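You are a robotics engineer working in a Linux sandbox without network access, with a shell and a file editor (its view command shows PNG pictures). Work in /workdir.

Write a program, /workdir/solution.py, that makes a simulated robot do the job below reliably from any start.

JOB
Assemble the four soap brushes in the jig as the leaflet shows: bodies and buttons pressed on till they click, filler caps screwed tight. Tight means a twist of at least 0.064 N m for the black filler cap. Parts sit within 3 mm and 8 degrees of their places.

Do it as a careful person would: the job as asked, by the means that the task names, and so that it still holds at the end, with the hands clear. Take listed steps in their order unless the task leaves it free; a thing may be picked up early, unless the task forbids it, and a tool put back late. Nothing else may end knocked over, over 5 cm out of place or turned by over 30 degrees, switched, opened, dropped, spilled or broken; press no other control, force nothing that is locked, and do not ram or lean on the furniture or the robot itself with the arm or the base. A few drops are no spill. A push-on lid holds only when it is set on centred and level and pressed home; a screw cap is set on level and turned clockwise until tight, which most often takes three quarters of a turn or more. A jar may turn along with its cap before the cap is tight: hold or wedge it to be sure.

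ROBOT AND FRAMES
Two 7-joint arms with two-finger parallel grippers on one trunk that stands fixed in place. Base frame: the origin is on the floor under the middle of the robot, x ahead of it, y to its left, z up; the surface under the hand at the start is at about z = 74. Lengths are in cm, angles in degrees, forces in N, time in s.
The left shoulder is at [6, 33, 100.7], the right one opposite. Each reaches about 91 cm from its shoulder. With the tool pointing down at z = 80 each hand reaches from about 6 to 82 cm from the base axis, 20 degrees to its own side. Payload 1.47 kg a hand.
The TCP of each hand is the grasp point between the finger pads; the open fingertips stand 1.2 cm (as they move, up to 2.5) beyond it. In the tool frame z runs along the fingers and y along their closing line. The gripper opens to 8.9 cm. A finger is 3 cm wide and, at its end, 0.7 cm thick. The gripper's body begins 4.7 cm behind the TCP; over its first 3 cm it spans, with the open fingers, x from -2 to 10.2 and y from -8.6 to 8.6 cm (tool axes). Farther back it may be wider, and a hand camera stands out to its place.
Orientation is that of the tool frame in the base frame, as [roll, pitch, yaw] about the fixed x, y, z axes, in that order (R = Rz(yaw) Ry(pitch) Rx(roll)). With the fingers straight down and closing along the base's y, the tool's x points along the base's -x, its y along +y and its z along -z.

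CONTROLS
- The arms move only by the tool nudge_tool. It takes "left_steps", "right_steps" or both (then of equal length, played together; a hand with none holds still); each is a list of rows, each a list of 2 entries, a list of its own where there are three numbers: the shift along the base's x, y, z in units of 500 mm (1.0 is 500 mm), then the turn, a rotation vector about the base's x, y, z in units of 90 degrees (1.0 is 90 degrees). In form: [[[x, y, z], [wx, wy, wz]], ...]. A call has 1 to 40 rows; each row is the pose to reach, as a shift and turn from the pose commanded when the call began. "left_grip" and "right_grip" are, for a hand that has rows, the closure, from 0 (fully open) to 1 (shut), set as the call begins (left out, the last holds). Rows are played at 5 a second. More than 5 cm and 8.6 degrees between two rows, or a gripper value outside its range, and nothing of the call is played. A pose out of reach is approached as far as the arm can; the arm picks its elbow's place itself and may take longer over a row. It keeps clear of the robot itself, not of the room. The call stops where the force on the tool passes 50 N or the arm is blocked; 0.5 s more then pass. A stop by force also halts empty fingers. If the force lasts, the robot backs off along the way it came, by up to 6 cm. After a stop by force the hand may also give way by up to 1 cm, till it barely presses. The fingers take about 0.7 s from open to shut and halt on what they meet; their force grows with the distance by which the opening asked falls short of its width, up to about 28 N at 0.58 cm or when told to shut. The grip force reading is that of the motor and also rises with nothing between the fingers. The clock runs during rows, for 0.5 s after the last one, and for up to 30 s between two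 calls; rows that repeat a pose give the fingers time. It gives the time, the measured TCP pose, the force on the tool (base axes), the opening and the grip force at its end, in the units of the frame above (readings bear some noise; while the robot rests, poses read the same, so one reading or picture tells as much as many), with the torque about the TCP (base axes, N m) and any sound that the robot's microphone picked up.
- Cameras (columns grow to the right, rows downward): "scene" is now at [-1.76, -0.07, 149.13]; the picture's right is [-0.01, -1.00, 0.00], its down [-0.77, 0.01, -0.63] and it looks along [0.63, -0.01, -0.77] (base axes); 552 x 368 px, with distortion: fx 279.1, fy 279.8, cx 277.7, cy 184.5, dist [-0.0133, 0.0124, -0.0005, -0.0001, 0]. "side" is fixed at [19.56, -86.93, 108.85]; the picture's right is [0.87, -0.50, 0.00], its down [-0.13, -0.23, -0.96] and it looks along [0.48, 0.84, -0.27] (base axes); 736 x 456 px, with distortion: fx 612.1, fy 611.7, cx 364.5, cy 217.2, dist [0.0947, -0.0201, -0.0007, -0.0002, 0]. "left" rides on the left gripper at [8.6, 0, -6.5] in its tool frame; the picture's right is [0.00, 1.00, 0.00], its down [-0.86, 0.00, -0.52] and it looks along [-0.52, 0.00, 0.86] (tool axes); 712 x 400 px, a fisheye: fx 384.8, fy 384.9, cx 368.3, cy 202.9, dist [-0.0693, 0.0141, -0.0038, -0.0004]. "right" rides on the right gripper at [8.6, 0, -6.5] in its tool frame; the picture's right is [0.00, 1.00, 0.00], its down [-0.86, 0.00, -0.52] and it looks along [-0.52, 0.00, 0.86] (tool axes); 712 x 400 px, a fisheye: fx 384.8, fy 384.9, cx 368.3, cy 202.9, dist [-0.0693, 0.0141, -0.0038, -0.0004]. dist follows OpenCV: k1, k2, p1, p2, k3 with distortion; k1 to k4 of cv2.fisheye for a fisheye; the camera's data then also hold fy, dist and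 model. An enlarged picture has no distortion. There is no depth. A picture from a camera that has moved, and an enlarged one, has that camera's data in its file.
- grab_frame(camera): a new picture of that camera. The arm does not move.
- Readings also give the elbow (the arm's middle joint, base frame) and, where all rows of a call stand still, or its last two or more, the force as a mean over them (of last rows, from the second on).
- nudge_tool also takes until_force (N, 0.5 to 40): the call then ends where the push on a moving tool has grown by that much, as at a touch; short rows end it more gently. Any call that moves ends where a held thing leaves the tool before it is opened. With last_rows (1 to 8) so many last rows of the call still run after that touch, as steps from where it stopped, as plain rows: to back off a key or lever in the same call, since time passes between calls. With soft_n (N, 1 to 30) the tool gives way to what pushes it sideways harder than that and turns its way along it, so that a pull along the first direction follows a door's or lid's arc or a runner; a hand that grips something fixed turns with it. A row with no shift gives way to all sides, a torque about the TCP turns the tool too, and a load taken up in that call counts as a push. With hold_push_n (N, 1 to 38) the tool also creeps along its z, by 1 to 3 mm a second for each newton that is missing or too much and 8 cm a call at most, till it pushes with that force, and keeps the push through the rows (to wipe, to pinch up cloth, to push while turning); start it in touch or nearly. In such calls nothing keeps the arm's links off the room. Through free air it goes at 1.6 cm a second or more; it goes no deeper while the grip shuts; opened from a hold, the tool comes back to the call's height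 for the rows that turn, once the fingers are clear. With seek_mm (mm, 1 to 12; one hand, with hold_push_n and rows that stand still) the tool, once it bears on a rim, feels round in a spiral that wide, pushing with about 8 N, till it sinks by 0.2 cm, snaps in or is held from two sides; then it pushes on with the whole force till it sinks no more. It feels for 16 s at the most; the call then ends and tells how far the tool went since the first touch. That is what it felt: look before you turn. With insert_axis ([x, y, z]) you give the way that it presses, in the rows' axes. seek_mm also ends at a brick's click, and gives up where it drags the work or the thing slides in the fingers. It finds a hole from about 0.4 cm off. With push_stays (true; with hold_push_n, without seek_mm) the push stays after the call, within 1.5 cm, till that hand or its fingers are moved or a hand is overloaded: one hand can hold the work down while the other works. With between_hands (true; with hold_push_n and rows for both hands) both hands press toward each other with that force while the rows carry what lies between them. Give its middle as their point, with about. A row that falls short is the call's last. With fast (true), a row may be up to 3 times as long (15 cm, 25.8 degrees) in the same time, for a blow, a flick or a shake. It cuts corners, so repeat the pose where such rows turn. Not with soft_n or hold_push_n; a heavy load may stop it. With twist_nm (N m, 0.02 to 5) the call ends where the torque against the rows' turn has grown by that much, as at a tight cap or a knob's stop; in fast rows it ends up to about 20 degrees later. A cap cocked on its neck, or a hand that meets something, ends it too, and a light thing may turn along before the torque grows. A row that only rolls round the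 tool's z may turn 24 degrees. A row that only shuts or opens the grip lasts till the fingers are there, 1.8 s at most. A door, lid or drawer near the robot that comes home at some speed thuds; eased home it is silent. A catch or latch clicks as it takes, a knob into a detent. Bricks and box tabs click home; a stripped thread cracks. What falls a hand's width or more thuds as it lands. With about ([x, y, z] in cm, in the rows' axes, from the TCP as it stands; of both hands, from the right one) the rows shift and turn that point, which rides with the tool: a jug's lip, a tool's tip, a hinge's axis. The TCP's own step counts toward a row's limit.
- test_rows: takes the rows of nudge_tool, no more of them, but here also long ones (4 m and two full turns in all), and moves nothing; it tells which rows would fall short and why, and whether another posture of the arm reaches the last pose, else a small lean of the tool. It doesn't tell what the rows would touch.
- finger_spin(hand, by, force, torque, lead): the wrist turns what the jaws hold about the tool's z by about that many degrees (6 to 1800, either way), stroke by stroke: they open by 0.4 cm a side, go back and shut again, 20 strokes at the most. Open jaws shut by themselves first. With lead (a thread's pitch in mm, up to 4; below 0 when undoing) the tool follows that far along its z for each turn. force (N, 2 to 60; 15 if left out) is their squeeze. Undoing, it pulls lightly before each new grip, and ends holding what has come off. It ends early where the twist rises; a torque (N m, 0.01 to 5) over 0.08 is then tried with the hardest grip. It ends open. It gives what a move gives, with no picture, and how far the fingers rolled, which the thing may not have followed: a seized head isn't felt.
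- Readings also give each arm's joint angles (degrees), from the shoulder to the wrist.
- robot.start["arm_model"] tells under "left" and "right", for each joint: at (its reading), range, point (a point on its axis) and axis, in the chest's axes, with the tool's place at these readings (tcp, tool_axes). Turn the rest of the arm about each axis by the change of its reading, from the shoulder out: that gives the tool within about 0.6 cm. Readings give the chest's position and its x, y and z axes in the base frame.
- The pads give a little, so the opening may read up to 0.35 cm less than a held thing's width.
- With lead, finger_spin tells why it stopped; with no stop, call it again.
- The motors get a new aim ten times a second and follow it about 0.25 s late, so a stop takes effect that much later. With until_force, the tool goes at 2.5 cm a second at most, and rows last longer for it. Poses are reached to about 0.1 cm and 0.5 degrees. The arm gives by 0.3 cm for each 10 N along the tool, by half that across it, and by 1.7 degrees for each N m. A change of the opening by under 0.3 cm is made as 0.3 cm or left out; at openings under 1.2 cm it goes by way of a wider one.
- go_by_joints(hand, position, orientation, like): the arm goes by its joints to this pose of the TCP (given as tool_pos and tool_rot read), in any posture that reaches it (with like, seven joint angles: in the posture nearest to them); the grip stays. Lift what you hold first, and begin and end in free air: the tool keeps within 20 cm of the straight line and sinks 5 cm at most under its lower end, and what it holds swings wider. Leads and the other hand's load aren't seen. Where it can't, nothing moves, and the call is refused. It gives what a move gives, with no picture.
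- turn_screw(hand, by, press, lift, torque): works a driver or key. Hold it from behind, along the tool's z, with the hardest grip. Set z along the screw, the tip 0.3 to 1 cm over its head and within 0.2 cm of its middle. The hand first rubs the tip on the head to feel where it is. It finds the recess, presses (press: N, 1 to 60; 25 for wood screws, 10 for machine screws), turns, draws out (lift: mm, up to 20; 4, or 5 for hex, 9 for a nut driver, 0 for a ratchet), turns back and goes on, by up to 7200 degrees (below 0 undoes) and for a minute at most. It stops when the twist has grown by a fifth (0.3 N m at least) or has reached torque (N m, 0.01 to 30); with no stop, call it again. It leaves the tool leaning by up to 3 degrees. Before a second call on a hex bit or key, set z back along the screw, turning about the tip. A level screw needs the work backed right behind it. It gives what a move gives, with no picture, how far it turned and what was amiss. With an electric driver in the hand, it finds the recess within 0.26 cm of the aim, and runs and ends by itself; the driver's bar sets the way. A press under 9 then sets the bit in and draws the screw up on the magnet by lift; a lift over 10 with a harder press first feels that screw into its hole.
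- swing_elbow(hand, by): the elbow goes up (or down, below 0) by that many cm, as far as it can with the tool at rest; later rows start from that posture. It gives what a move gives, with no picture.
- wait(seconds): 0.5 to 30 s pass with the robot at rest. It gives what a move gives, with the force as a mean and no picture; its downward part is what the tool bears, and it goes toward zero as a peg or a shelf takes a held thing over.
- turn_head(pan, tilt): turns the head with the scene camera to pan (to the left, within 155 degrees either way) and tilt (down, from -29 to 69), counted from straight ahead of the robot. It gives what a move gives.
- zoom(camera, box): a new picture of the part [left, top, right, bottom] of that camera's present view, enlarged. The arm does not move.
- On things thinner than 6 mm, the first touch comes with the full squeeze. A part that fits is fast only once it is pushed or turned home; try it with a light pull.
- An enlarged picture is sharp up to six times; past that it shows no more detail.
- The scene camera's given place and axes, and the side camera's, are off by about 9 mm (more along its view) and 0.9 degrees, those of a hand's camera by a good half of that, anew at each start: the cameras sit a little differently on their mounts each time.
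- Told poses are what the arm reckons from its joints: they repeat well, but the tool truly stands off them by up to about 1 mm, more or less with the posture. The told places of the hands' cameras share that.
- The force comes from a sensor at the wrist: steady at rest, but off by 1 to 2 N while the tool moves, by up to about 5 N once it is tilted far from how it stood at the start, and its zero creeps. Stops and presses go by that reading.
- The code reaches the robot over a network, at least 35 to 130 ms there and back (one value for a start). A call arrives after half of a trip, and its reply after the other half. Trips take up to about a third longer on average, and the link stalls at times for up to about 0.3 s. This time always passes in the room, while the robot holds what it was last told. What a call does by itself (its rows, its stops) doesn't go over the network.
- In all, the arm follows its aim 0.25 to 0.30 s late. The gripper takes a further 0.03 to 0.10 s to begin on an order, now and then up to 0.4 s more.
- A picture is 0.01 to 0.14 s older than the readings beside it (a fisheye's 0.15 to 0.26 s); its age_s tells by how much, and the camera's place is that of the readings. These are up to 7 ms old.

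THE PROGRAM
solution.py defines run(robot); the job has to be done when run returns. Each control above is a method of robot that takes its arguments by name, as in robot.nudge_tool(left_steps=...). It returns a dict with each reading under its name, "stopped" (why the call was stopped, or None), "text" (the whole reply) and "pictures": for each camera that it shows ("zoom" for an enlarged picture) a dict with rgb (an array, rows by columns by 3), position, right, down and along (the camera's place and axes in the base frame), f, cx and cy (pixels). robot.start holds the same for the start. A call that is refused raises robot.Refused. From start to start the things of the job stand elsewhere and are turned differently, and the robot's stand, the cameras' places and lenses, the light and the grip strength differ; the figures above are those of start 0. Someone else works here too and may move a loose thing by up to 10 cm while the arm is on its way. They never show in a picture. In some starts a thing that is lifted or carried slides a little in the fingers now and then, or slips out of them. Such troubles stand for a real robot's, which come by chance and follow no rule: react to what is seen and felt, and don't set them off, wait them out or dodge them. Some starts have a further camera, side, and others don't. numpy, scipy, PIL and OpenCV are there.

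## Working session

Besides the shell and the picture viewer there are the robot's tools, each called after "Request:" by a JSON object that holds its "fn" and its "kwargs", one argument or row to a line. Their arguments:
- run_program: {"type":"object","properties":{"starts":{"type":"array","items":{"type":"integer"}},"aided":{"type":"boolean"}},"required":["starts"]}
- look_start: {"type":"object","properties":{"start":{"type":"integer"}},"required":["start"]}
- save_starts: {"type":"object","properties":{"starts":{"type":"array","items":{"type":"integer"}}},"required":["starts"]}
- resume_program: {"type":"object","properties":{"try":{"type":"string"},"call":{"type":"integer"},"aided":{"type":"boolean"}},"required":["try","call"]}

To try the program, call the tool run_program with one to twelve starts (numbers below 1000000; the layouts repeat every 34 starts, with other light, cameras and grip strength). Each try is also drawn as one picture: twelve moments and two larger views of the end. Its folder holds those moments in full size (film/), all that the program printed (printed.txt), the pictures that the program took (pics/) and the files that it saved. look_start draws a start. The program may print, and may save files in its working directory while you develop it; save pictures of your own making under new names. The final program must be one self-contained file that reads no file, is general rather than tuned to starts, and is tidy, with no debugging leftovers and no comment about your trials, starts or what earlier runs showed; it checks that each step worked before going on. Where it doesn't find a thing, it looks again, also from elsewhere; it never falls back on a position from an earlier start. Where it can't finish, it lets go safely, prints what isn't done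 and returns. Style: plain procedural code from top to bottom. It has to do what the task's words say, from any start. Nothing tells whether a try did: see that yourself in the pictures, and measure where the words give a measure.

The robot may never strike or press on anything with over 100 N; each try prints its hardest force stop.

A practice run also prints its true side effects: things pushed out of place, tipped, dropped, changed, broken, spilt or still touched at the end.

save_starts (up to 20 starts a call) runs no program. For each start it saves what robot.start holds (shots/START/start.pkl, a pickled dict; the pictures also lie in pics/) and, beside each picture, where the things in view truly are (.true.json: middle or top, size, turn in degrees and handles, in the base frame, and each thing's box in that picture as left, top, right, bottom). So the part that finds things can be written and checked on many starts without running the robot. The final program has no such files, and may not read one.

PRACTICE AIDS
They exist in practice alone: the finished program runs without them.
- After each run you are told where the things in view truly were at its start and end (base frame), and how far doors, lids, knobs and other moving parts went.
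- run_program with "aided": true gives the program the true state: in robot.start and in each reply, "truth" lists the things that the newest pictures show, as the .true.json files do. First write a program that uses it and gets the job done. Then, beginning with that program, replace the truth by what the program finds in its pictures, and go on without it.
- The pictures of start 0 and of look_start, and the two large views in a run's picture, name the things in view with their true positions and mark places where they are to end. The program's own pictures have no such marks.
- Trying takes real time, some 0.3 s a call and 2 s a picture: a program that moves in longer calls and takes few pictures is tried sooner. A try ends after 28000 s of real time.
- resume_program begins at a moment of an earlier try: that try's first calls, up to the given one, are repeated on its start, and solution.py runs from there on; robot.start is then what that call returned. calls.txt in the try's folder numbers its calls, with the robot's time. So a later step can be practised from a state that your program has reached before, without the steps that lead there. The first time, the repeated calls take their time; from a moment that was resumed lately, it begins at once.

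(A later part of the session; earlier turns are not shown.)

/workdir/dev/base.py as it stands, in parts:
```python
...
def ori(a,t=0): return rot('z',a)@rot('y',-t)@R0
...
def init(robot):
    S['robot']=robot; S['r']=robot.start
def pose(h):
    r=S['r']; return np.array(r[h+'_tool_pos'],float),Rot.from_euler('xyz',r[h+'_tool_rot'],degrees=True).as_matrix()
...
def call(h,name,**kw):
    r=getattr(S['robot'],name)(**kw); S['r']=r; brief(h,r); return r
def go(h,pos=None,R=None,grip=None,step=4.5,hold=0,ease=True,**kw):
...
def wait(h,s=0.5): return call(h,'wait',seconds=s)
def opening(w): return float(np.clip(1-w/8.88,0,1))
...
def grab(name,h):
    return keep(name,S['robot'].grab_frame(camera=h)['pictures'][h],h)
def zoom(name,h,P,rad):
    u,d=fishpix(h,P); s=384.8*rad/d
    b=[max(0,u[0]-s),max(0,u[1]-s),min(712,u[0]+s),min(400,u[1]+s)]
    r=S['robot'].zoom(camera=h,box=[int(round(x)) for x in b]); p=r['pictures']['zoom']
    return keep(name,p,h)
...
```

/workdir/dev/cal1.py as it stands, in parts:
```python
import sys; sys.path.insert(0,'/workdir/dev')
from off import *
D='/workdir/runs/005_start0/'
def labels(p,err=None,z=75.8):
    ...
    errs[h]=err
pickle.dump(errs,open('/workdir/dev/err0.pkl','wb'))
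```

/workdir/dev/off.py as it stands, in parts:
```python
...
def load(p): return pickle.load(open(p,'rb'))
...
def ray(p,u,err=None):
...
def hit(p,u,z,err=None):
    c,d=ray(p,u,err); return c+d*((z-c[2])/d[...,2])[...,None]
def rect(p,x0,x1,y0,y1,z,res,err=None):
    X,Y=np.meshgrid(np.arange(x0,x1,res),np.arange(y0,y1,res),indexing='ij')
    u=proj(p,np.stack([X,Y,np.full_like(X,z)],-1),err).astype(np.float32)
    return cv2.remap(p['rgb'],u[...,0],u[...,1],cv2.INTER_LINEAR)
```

View /workdir/v/a.png

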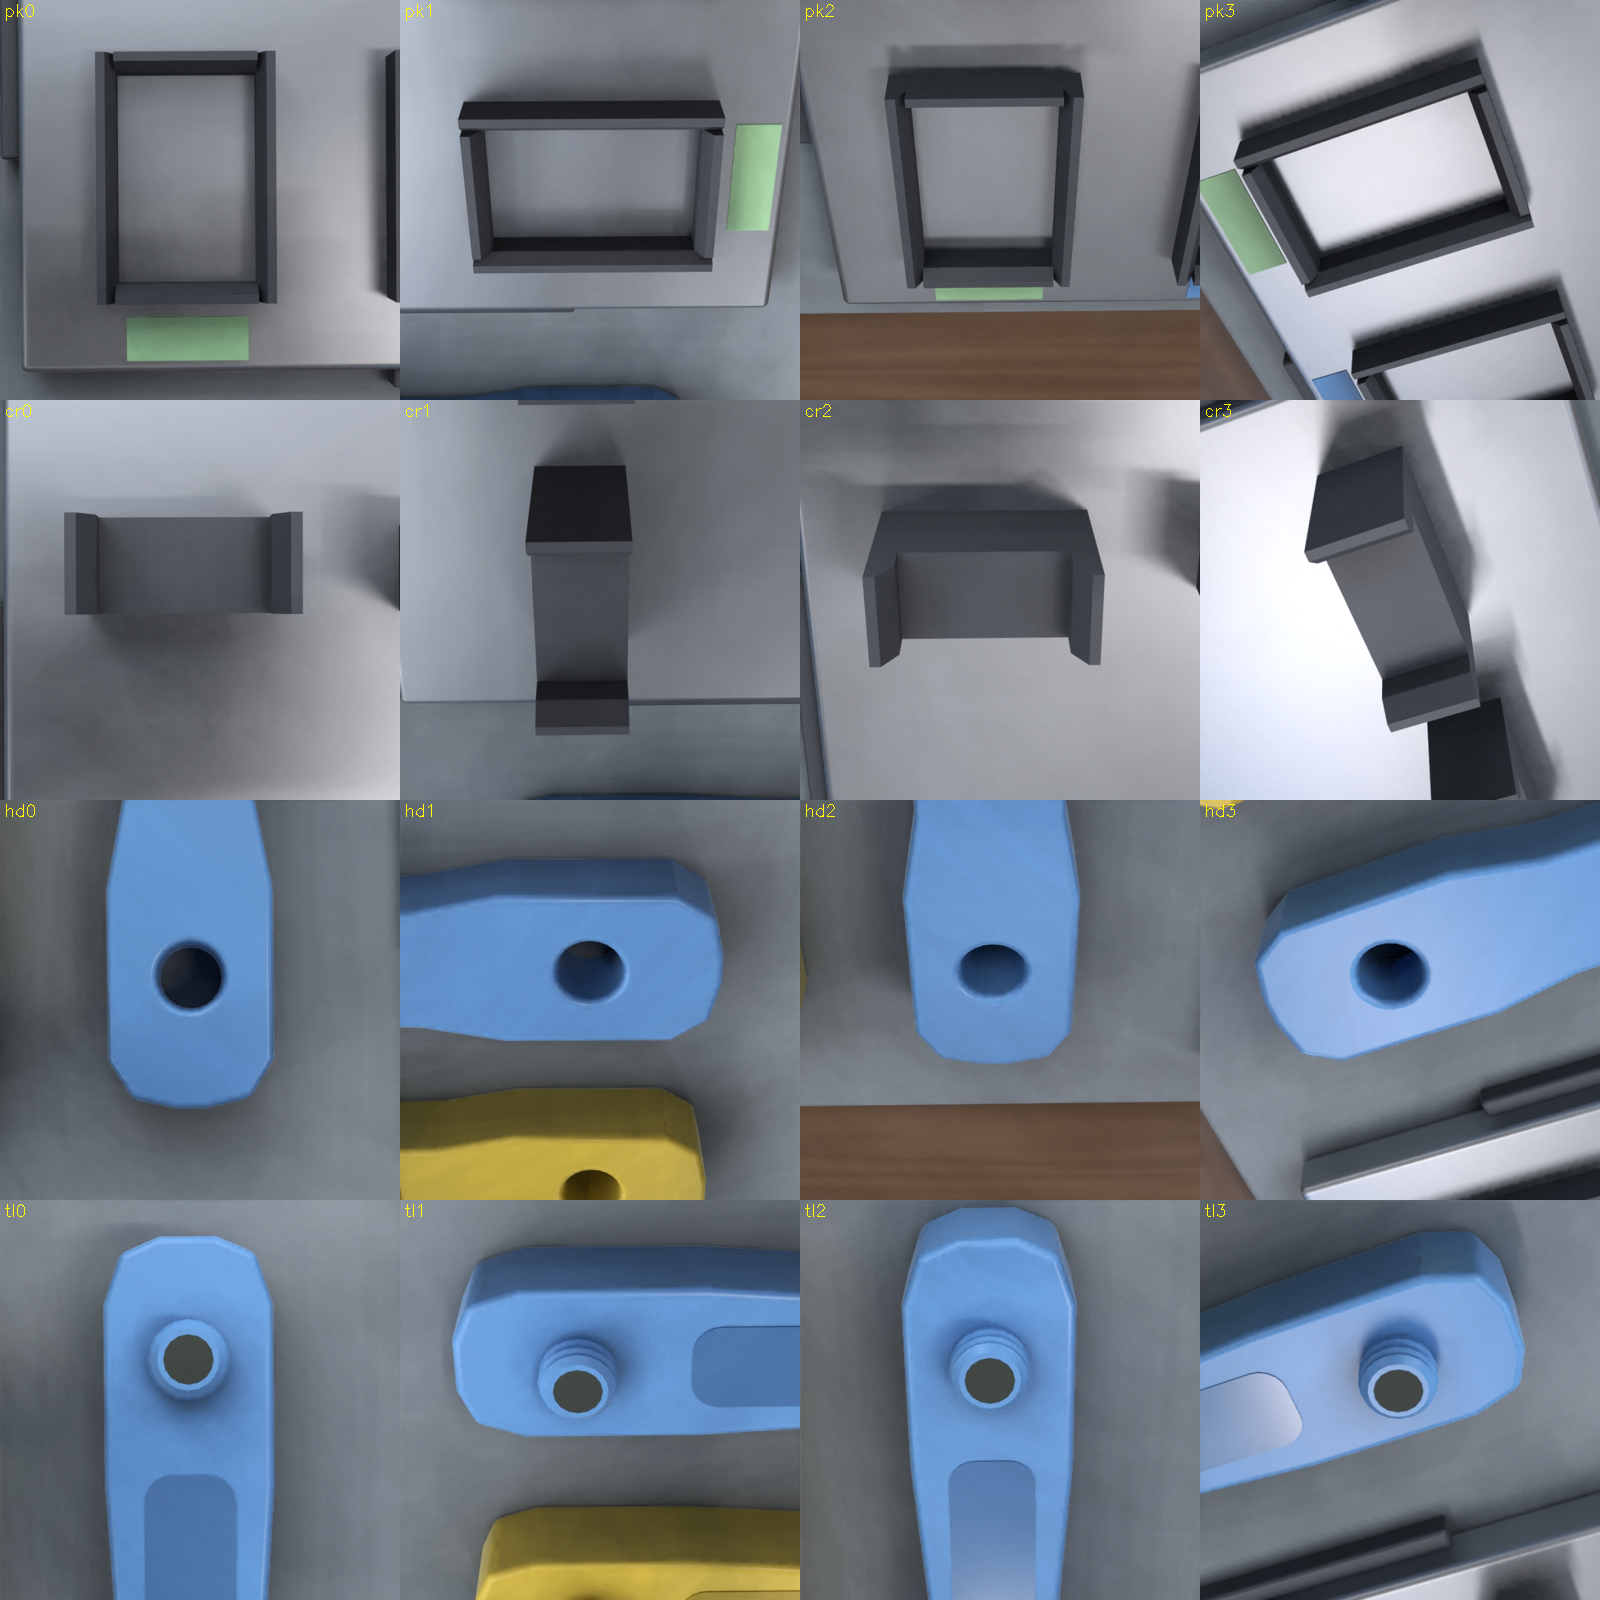

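View /workdir/v/b.png

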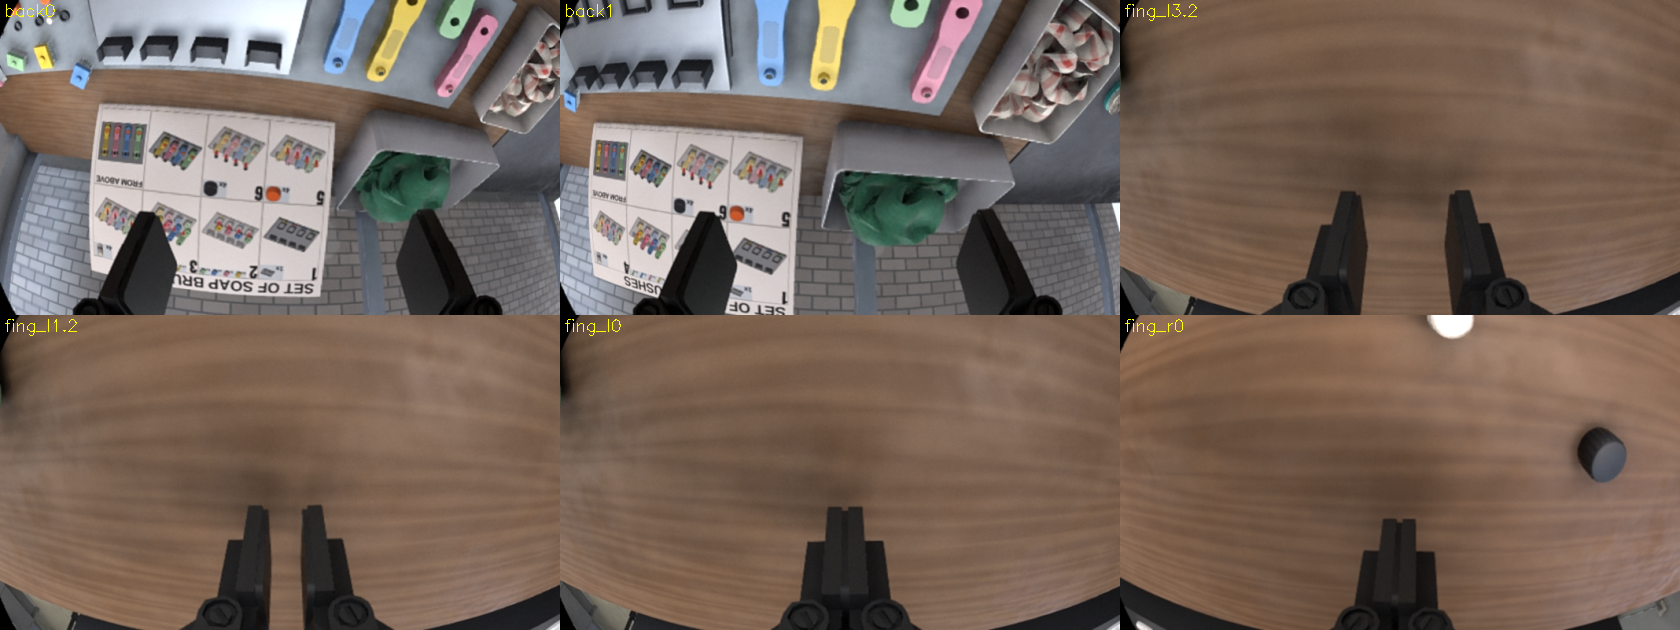

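```bash
cd /workdir; cat > dev/tri.py <<'EOF'
import sys; sys.path.insert(0,'/workdir/dev')
from off import *
D='/workdir/runs/005_start0/'
E=load('/workdir/dev/err0.pkl')['l']
def tri(obs,sc=1.78,mod=(400,400)):
    A=np.zeros((3,3));b=np.zeros(3);rs=[]
    for n,u in obs:
        c,d=ray(load(D+n+'.pkl'),(np.array(u)%mod+0.5)*sc-0.5,E); M=np.eye(3)-np.outer(d,d);A+=M;b+=M@c;rs.append((M,c))
    P=np.linalg.solve(A,b); return np.round(P,2),round(max(np.linalg.norm(M@(P-c)) for M,c in rs),2)
for n,o in dict(
 w1=[('pk0',(96,52)),('pk1',(474,272))],w2=[('pk0',(276,51)),('pk1',(459,121))],w3=[('pk0',(98,304)),('pk1',(713,271))],w4=[('pk0',(277,303)),('pk1',(724,119))],
 fl1=[('pk0',(118,75)),('pk1',(493,237))],fl3=[('pk0',(118,282)),('pk1',(694,236))],
 lab1=[('pk0',(127,317)),('pk1',(727,230))],lab2=[('pk0',(248,360)),('pk1',(782,124))],
 plate=[('pk0',(24,368)),('pk1',(768,305))],
 c1=[('cr0',(65,513)),('cr1',(535,734)),('cr2',(863,577))],c2=[('cr0',(302,512)),('cr1',(526,542)),('cr2',(1104,574))],c3=[('cr0',(65,614)),('cr1',(629,734)),('cr2',(870,667))],c4=[('cr0',(302,613)),('cr1',(632,541)),('cr2',(1101,664))],
 cf1=[('cr0',(98,517)),('cr2',(898,552)),('cr1',(537,682))],cf2=[('cr0',(98,613)),('cr2',(902,638)),('cr1',(627,681))],cb=[('cr1',(535,466)),('cr2',(1087,510))],
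 hole=[('hd0',(190,976)),('hd1',(591,971)),('hd2',(993,970)),('hd3',(1390,974))],
 neck=[('tl0',(188,1359)),('tl1',(577,1391)),('tl2',(990,1380)),('tl3',(1398,1390))],
 win=[('tl0',(190,1475)),('tl1',(692,1367)),('tl2',(992,1461))],
 ).items(): print(n,*tri(o))
z=76.9
for n,us in dict(hd0=[(107,888),(273,888),(109,1058),(273,1058),(132,1095),(251,1095),(170,1107),(210,1107),(153,976),(227,976),(160,978),(221,978),(121,800),(258,800)],tl0=[(104,1306),(273,1306),(120,1254),(255,1254),(160,1237),(216,1237),(106,1485),(274,1485),(114,1599),(267,1599),(149,1360),(228,1360),(144,1550),(238,1550)]).items():
    p=load(D+n+'.pkl'); print(n,np.round(hit(p,(np.array(us)%400+0.5)*1.78-0.5,z,E)[:,:2]-[66.3,18.7],2).tolist())
p=load(D+'tl0.pkl');print('neck disc',hit(p,np.array([[163,159],[213,159],[149,160],[228,160]])*1.78,77.7,E))
p=load(D+'pk0.pkl');print('floor',hit(p,np.array([(118,75),(255,74),(118,282),(256,282)])*1.78,76.1,E))
p=load(D+'body.pkl'); im=rect(p,57,76,15,22.5,76.9,0.02,E); 
for x in range(58,76): cv2.line(im,(0,int((x-57)/0.02)),(15,int((x-57)/0.02)),(255,255,0),1); cv2.putText(im,str(x),(16,int((x-57)/0.02)),0,0.4,(255,255,0))
cv2.imwrite('/workdir/v/a.png',im[:,:,::-1].transpose(1,0,2))
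m=(im[...,2].astype(int)-im[...,0]>35)
for x in np.arange(58,74.6,0.5):
    r=np.nonzero(m[int((x-57)/0.02)])[0]
    if len(r): print(x,round(r.min()*0.02+15-18.7,2),round(r.max()*0.02+15-18.7,2),end=' | ')
print()
b=dict(sc=712/560,mod=(560,315))
for n,o in dict(lfBR=[('back0',(100,104)),('back1',(594,123))],lfBL=[('back0',(335,122)),('back1',(802,136))],lfTR=[('back0',(91,271)),('back1',(590,275))],
  binT1=[('back0',(357,148)),('back1',(827,168))],binT2=[('back0',(499,162)),('back1',(1013,184))],binB1=[('back0',(371,112)),('back1',(840,123))],tray=[('back0',(474,120)),('back1',(976,132))]).items(): print(n,*tri(o,**b))
EOF
python3 dev/tri.py
```

```text
w1 [63.76 11.24 77.13] 0.0
w2 [63.74  7.29 77.21] 0.0
w3 [58.18 11.23 77.16] 0.02
w4 [58.21  7.28 77.17] 0.01
fl1 [63.37 10.84 76.26] 0.0
fl3 [58.55 10.87 76.22] 0.03
lab1 [57.76 10.67 76.28] 0.01
lab2 [56.75  7.87 76.24] 0.0
plate [56.52 13.08 76.14] 0.05
c1 [73.1  11.41 79.33] 0.04
c2 [73.1   7.18 79.33] 0.06
c3 [71.28 11.4  79.37] 0.05
c4 [71.3   7.17 79.37] 0.06
cf1 [73.1  10.91 78.3 ] 0.07
cf2 [71.29 10.92 78.29] 0.06
cb [73.1   7.18 76.14] 0.05
hole [61.01 18.58 76.81] 0.08
neck [72.23 18.59 77.71] 0.09
win [70.17 18.56 76.99] 0.04
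hd0 [[-3.51, 1.57], [-3.54, -1.82], [-6.99, 1.57], [-7.02, -1.8], [-7.76, 1.1], [-7.78, -1.34], [-8.01, 0.33], [-8.02, -0.5], [-5.32, 0.65], [-5.33, -0.87], [-5.36, 0.51], [-5.37, -0.74], [-1.72, 1.27], [-1.74, -1.53]]
tl0 [[6.84, 1.35], [6.82, -1.65], [7.76, 1.06], [7.74, -1.33], [8.05, 0.35], [8.05, -0.64], [3.66, 1.34], [3.64, -1.65], [1.63, 1.22], [1.61, -1.51], [5.88, 0.56], [5.87, -0.84], [2.5, 0.68], [2.49, -1.0]]
neck disc [[72.17837283 18.99472665 77.7       ]
 [72.17249605 18.1450174  77.7       ]
 [72.16303476 19.23273239 77.7       ]
 [72.15374538 17.89016636 77.7       ]]
floor [[63.39619024 10.86325464 76.1       ]
 [63.40771299  7.67080673 76.1       ]
 [58.56950111 10.89282392 76.1       ]
 [58.5504534   7.66745911 76.1       ]]
58.5 -1.36 1.12 | 59.0 -1.68 1.44 | 59.5 -1.82 1.58 | 60.0 -1.82 1.58 | 60.5 -1.84 1.58 | 61.0 -1.82 1.58 | 61.5 -1.84 1.58 | 62.0 -1.82 1.58 | 62.5 -1.84 1.58 | 63.0 -1.78 1.54 | 63.5 -1.68 1.44 | 64.0 -1.58 1.34 | 64.5 -1.48 1.24 | 65.0 -1.46 1.24 | 65.5 -1.44 1.22 | 66.0 -1.44 1.22 | 66.5 -1.42 1.2 | 67.0 -1.42 1.2 | 67.5 -1.44 1.22 | 68.0 -1.48 1.26 | 68.5 -1.52 1.3 | 69.0 -1.54 1.34 | 69.5 -1.58 1.38 | 70.0 -1.6 1.4 | 70.5 -1.6 1.4 | 71.0 -1.6 1.4 | 71.5 -1.6 1.4 | 72.0 -1.6 1.4 | 72.5 -1.6 1.42 | 73.0 -1.6 1.42 | 73.5 -1.48 1.3 | 74.0 -1.3 1.12 | 
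lfBR [ 86.54 -18.75  74.84] 0.02
lfBL [86.18 22.74 74.72] 0.03
lfTR [ 98.21 -17.23 101.24] 0.14
binT1 [87.77 26.78 78.7 ] 0.26
binT2 [80.29 53.5  83.55] 0.34
binB1 [82.66 27.98 74.52] 0.03
tray [77.36 46.53 77.24] 0.24
```

```bash
cd /workdir; cat >> dev/base.py <<'EOF'
def tip(w): return float(np.interp(w,[0,1.2,2.2,3.2,4,5,7,8.88],[2.46,2.53,2.53,2.5,2.44,2.27,1.89,1.24]))
def tcp(P,R,w): return np.array(P,float)-R[:,2]*tip(w)
def fine(h,p,R):
    go(h,p,R)
    if np.linalg.norm(pose(h)[0]-p)>0.03: go(h,p,R)
def inhand(name,h,rad=2.2,z=1.8):
    p,R=pose(h); return zoom(name,h,p+R[:,2]*z,rad)
def pick(h,name,P,R,w,rad=2.2):
    p=tcp(P,R,w)
    go(h,p+[0,0,5],R,grip=opening(w+1.6)); fine(h,p,R)
    go(h,grip=1,hold=3); go(h,p+[0,0,7],R); wait(h); inhand(name+'_held',h,rad)
def push(h,f,n=8,**kw):
    return call(h,'nudge_tool',**{h+'_steps':[[[0,0,0],[0,0,0]]]*n},hold_push_n=f,**kw)
def tr(r,*names):
    for t in r.get('truth') or []:
        if any(n in t['name'] for n in names): print('     ',t['name'],t['centre'],t['yaw'],t['tilt'],t['foot_top_z'])
EOF
cat > dev/e3.py <<'EOF'
def run(robot):
    init(robot); V=ori(0); up=np.array([0,0,1.])
    go('left',[40,35,100]); go('left',[42,35,98],V); go('right',[42,-35,98],V)
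    Y=-10.3
    h='right'
    pick(h,'pad',[73.5,-25.8,74.9+1.25],V,3.0,3)
    p=tcp([60.95,Y,76.15+1.25],V,3.0); go(h,p+up*5,V); fine(h,p+up*2,V); wait(h); inhand('pad_over',h,4,3)
    go(h,p-up*0.5,V,until_force=4,step=0.3,ease=False); wait(h)
    go(h,grip=opening(4.2),hold=3); go(h,p+up*7,V); wait(h); zoom('pad_in',h,[61,Y,77],4); tr(robot.grab_frame(camera=h),'yellow')
    go(h,[50,-35,92],V)
    h='left'
    pick(h,'body',[61,24.57,74.9+0.5],V,3.4,3); grab('body_fish',h)
    p=tcp([61,Y-0.15,78.3+0.5],V,3.4); go(h,p+up*6,V); fine(h,p+up*1.6,V); wait(h); inhand('body_over',h,4,3)
    go(h,p-up*0.5,V,until_force=4,step=0.3,ease=False); wait(h)
    for f in(5,10,15,20,28): push(h,f)
    go(h,grip=opening(4.6),hold=3); go(h,p+up*7,V); wait(h); zoom('body_in',h,[61,Y,80],4); tr(robot.grab_frame(camera=h),'yellow')
    go(h,[50,35,92],V)
    h='right'
    pick(h,'plunger',[45.1,-34.1,74+1.7],V,1.2)
    p=tcp([60.95,Y,80.3+1.7],V,1.2); go(h,p+up*5,V); fine(h,p+up*1,V); wait(h); inhand('pl_over',h,3,3.5)
    go(h,p-up*2.0,V,until_force=4,step=0.3,ease=False); wait(h)
    go(h,grip=opening(2.4),hold=3); go(h,p+up*5,V); wait(h); zoom('pl_in',h,[61,Y,81],2); tr(robot.grab_frame(camera=h),'yellow','plunger')
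    pick(h,'button',[63.7,-30.6,74.9+0.25],V,2.2)
    p=tcp([60.95,Y,80.3+0.25],V,2.2); go(h,p+up*5,V); fine(h,p+up*2,V); wait(h); inhand('bt_over',h,3,3.5)
    go(h,p-up*0.2,V,until_force=3,step=0.3,ease=False); wait(h)
    for f in(5,10,15,20,28): push(h,f)
    go(h,grip=opening(3.4),hold=3); go(h,p+up*5,V); wait(h); zoom('bt_in',h,[61,Y,81],2); tr(robot.grab_frame(camera=h),'yellow','button')
    pick(h,'cap',[45.6,-24.2,74+0.35],V,2.2)
    p=tcp([72.17,Y,80.3+0.35],V,2.2); go(h,p+up*5,V); fine(h,p+up*2,V); wait(h); inhand('cap_over',h,3,3.5)
    go(h,p-up*0.2,V,until_force=3,step=0.3,ease=False); wait(h); inhand('cap_on',h,3,2); tr(robot.grab_frame(camera=h),'yellow','cap')
    push(h,4)
    for i in range(6):
        r=call(h,'finger_spin',hand=h,by=120,force=20,torque=0.08,lead=2.0); tr(robot.grab_frame(camera=h),'cap')
    go(h,p+up*5,V); wait(h); zoom('cap_in',h,[72.2,Y,81],2); tr(robot.grab_frame(camera=h),'yellow','cap')
EOF
cat dev/base.py dev/e3.py > solution.py
```

```text
(no output)
```

Request:
{"fn": "run_program", "kwargs": {
  "starts": [0],
  "aided": true
}}

```text
start 0: the program ran to its end; ended at 192 s after 128 calls; force stops 0; side effects: none; picture: runs/006_start0/film.png
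truly, at the start (base frame, cm): green bristle pad middle [73.7, -34.1, 76.2], turned -24.0 degrees; pump plunger middle [50.6, -16.6, 75.2], turned 159.0 degrees; blue bristle pad middle [78.1, -19.2, 76.2], turned 55.0 degrees; pump plunger middle [45.1, -34.1, 75.2], turned 147.0 degrees; pink bristle pad middle [77.1, -44.0, 75.8], turned -80.0 degrees; pump plunger middle [66.7, -21.4, 76.1], turned -47.0 degrees; yellow bristle pad middle [73.5, -25.8, 76.2], turned -90.0 degrees; pump plunger middle [51.1, -38.7, 75.2], turned 87.0 degrees; green brush body middle [56.2, 31.4, 76.3], turned 92.0 degrees; orange button middle [53.5, -21.0, 74.6], turned -102.0 degrees; black filler cap middle [58.0, -20.0, 75.6], turned -90.0 degrees; blue brush body middle [66.3, 18.7, 76.3], turned -90.0 degrees; orange button middle [63.7, -30.6, 75.5], turned -78.0 degrees; black filler cap middle [45.6, -24.2, 74.7], turned -16.0 degrees; pink brush body middle [66.3, 36.7, 76.3], turned -90.0 degrees; orange button middle [63.4, -22.3, 75.5], turned 5.0 degrees
truly, at the end (base frame, cm): green bristle pad middle [73.7, -34.1, 76.2], turned -24.0 degrees; pump plunger middle [50.6, -16.6, 75.2], turned 159.0 degrees; blue bristle pad middle [78.1, -19.2, 76.2], turned 55.0 degrees; pump plunger middle [62.3, -9.6, 81.2], turned 142.0 degrees; pink bristle pad middle [77.1, -44.0, 75.8], turned -80.0 degrees; pump plunger middle [66.7, -21.4, 76.1], turned -47.0 degrees; yellow bristle pad middle [62.0, -9.6, 78.5], turned -95.0 degrees; pump plunger middle [51.1, -38.7, 75.2], turned 87.0 degrees; green brush body middle [56.3, 31.3, 76.3], turned 92.0 degrees; orange button middle [53.5, -21.0, 74.6], turned -102.0 degrees; black filler cap middle [58.0, -20.0,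 75.6], turned -90.0 degrees; blue brush body middle [66.4, 18.7, 76.3], turned -90.0 degrees; orange button middle [62.4, -9.5, 82.1], turned -79.0 degrees; black filler cap middle [74.7, 0.1, 77.2], turned 93.0 degrees; pink brush body middle [66.4, 36.7, 76.3], turned -90.0 degrees; orange button middle [63.4, -22.3, 75.5], turned 5.0 degrees
f=22.4 j=[23.5, 57.9, -8.9, 50.9, 7.6, 71.9, 46.4] stop=the grip shut on nothing ['fingers rolled: 30.0', 'strokes: 1', 'stopped: the grip shut on nothing']
      black filler cap [58.0, -20.0, 75.6] -90.0 0 [74.9, 76.3]
      black filler cap [74.7, 0.1, 77.2] 93.0 90 [75.9, 78.4]
t=182.9 right p=[72.06, -9.93, 83.67] r=[179.6, 0.0, -30.0] F=[0.3, 0.2, 0.9] T=[-0.03, 0.04, 0.0] w=0.0 ff=22.4 j=[23.5, 57.9, -8.9, 50.9, 7.6, 71.9, 46.4] stop=the jaws are shut, and hold nothing ['fingers rolled: 0.0', 'strokes: 0', 'stopped: the jaws are shut, and hold nothing']
      black filler cap [58.0, -20.0, 75.6] -90.0 0 [74.9, 76.3]
      black filler cap [74.7, 0.1, 77.2] 93.0 90 [75.9, 78.4]
t=185.0 right p=[72.06, -9.93, 83.67] r=[179.6, 0.0, -30.0] F=[0.3, 0.3, 0.9] T=[-0.05, 0.05, 0.0] w=0.0 ff=22.5 j=[23.5, 57.9, -8.9, 50.9, 7.6, 71.9, 46.4] stop=the jaws are shut, and hold nothing ['fingers rolled: 0.0', 'strokes: 0', 'stopped: the jaws are shut, and hold nothing']
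      black filler cap [58.0, -20.0, 75.6] -90.0 0 [74.9, 76.3]
      black filler cap [74.7, 0.1, 77.2] 93.0 90 [75.9, 78.4]
t=187.2 right p=[72.06, -9.93, 83.67] r=[179.6, 0.0, -30.0] F=[0.3, 0.3, 0.7] T=[-0.04, 0.04, 0.0] w=0.0 ff=22.9 j=[23.5, 57.9, -8.9, 50.9, 7.6, 71.9, 46.4] stop=the jaws are shut, and hold nothing ['fingers rolled: 0.0', 'strokes: 0', 'stopped: the jaws are shut, and hold nothing']
      black filler cap [58.0, -20.0, 75.6] -90.0 0 [74.9, 76.3]
      black filler cap [74.7, 0.1, 77.2] 93.0 90 [75.9, 78.4]
t=189.3 right p=[72.06, -9.93, 83.67] r=[179.6, 0.0, -30.0] F=[0.2, 0.2, 0.9] T=[-0.03, 0.03, 0.0] w=0.0 ff=23.0 j=[23.5, 57.9, -8.9, 50.9, 7.6, 71.9, 46.4] stop=the jaws are shut, and hold nothing ['fingers rolled: 0.0', 'strokes: 0', 'stopped: the jaws are shut, and hold nothing']
      black filler cap [58.0, -20.0, 75.6] -90.0 0 [74.9, 76.3]
      black filler cap [74.7, 0.1, 77.2] 93.0 90 [75.9, 78.4]
t=191.3 right p=[72.15, -10.27, 88.15] r=[-180.0, -0.2, -0.3] F=[0.5, 0.0, 0.7] T=[0.0, 0.07, 0.0] w=0.0 ff=23.5 j=[20.8, 55.7, -4.1, 47.3, 3.4, 76.9, 18.0] stop=None []
   err [-0.02  0.03 -0.03] [-0.  -0.2 -0.3]
t=192.3 right p=[72.15, -10.28, 88.15] r=[-180.0, -0.2, 0.2] F=[0.5, -0.1, 0.8] T=[0.02, 0.08, 0.01] w=0.0 ff=23.0 j=[20.7, 55.7, -4.0, 47.3, 3.3, 77.0, 17.6] stop=None []
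      yellow bristle pad [62.0, -9.6, 78.5] -95.0 5 [77.0, 80.0]
      black filler cap [58.0, -20.0, 75.6] -90.0 0 [74.9, 76.3]
      black filler cap [74.7, 0.1, 77.2] 93.0 90 [75.9, 78.4]
```

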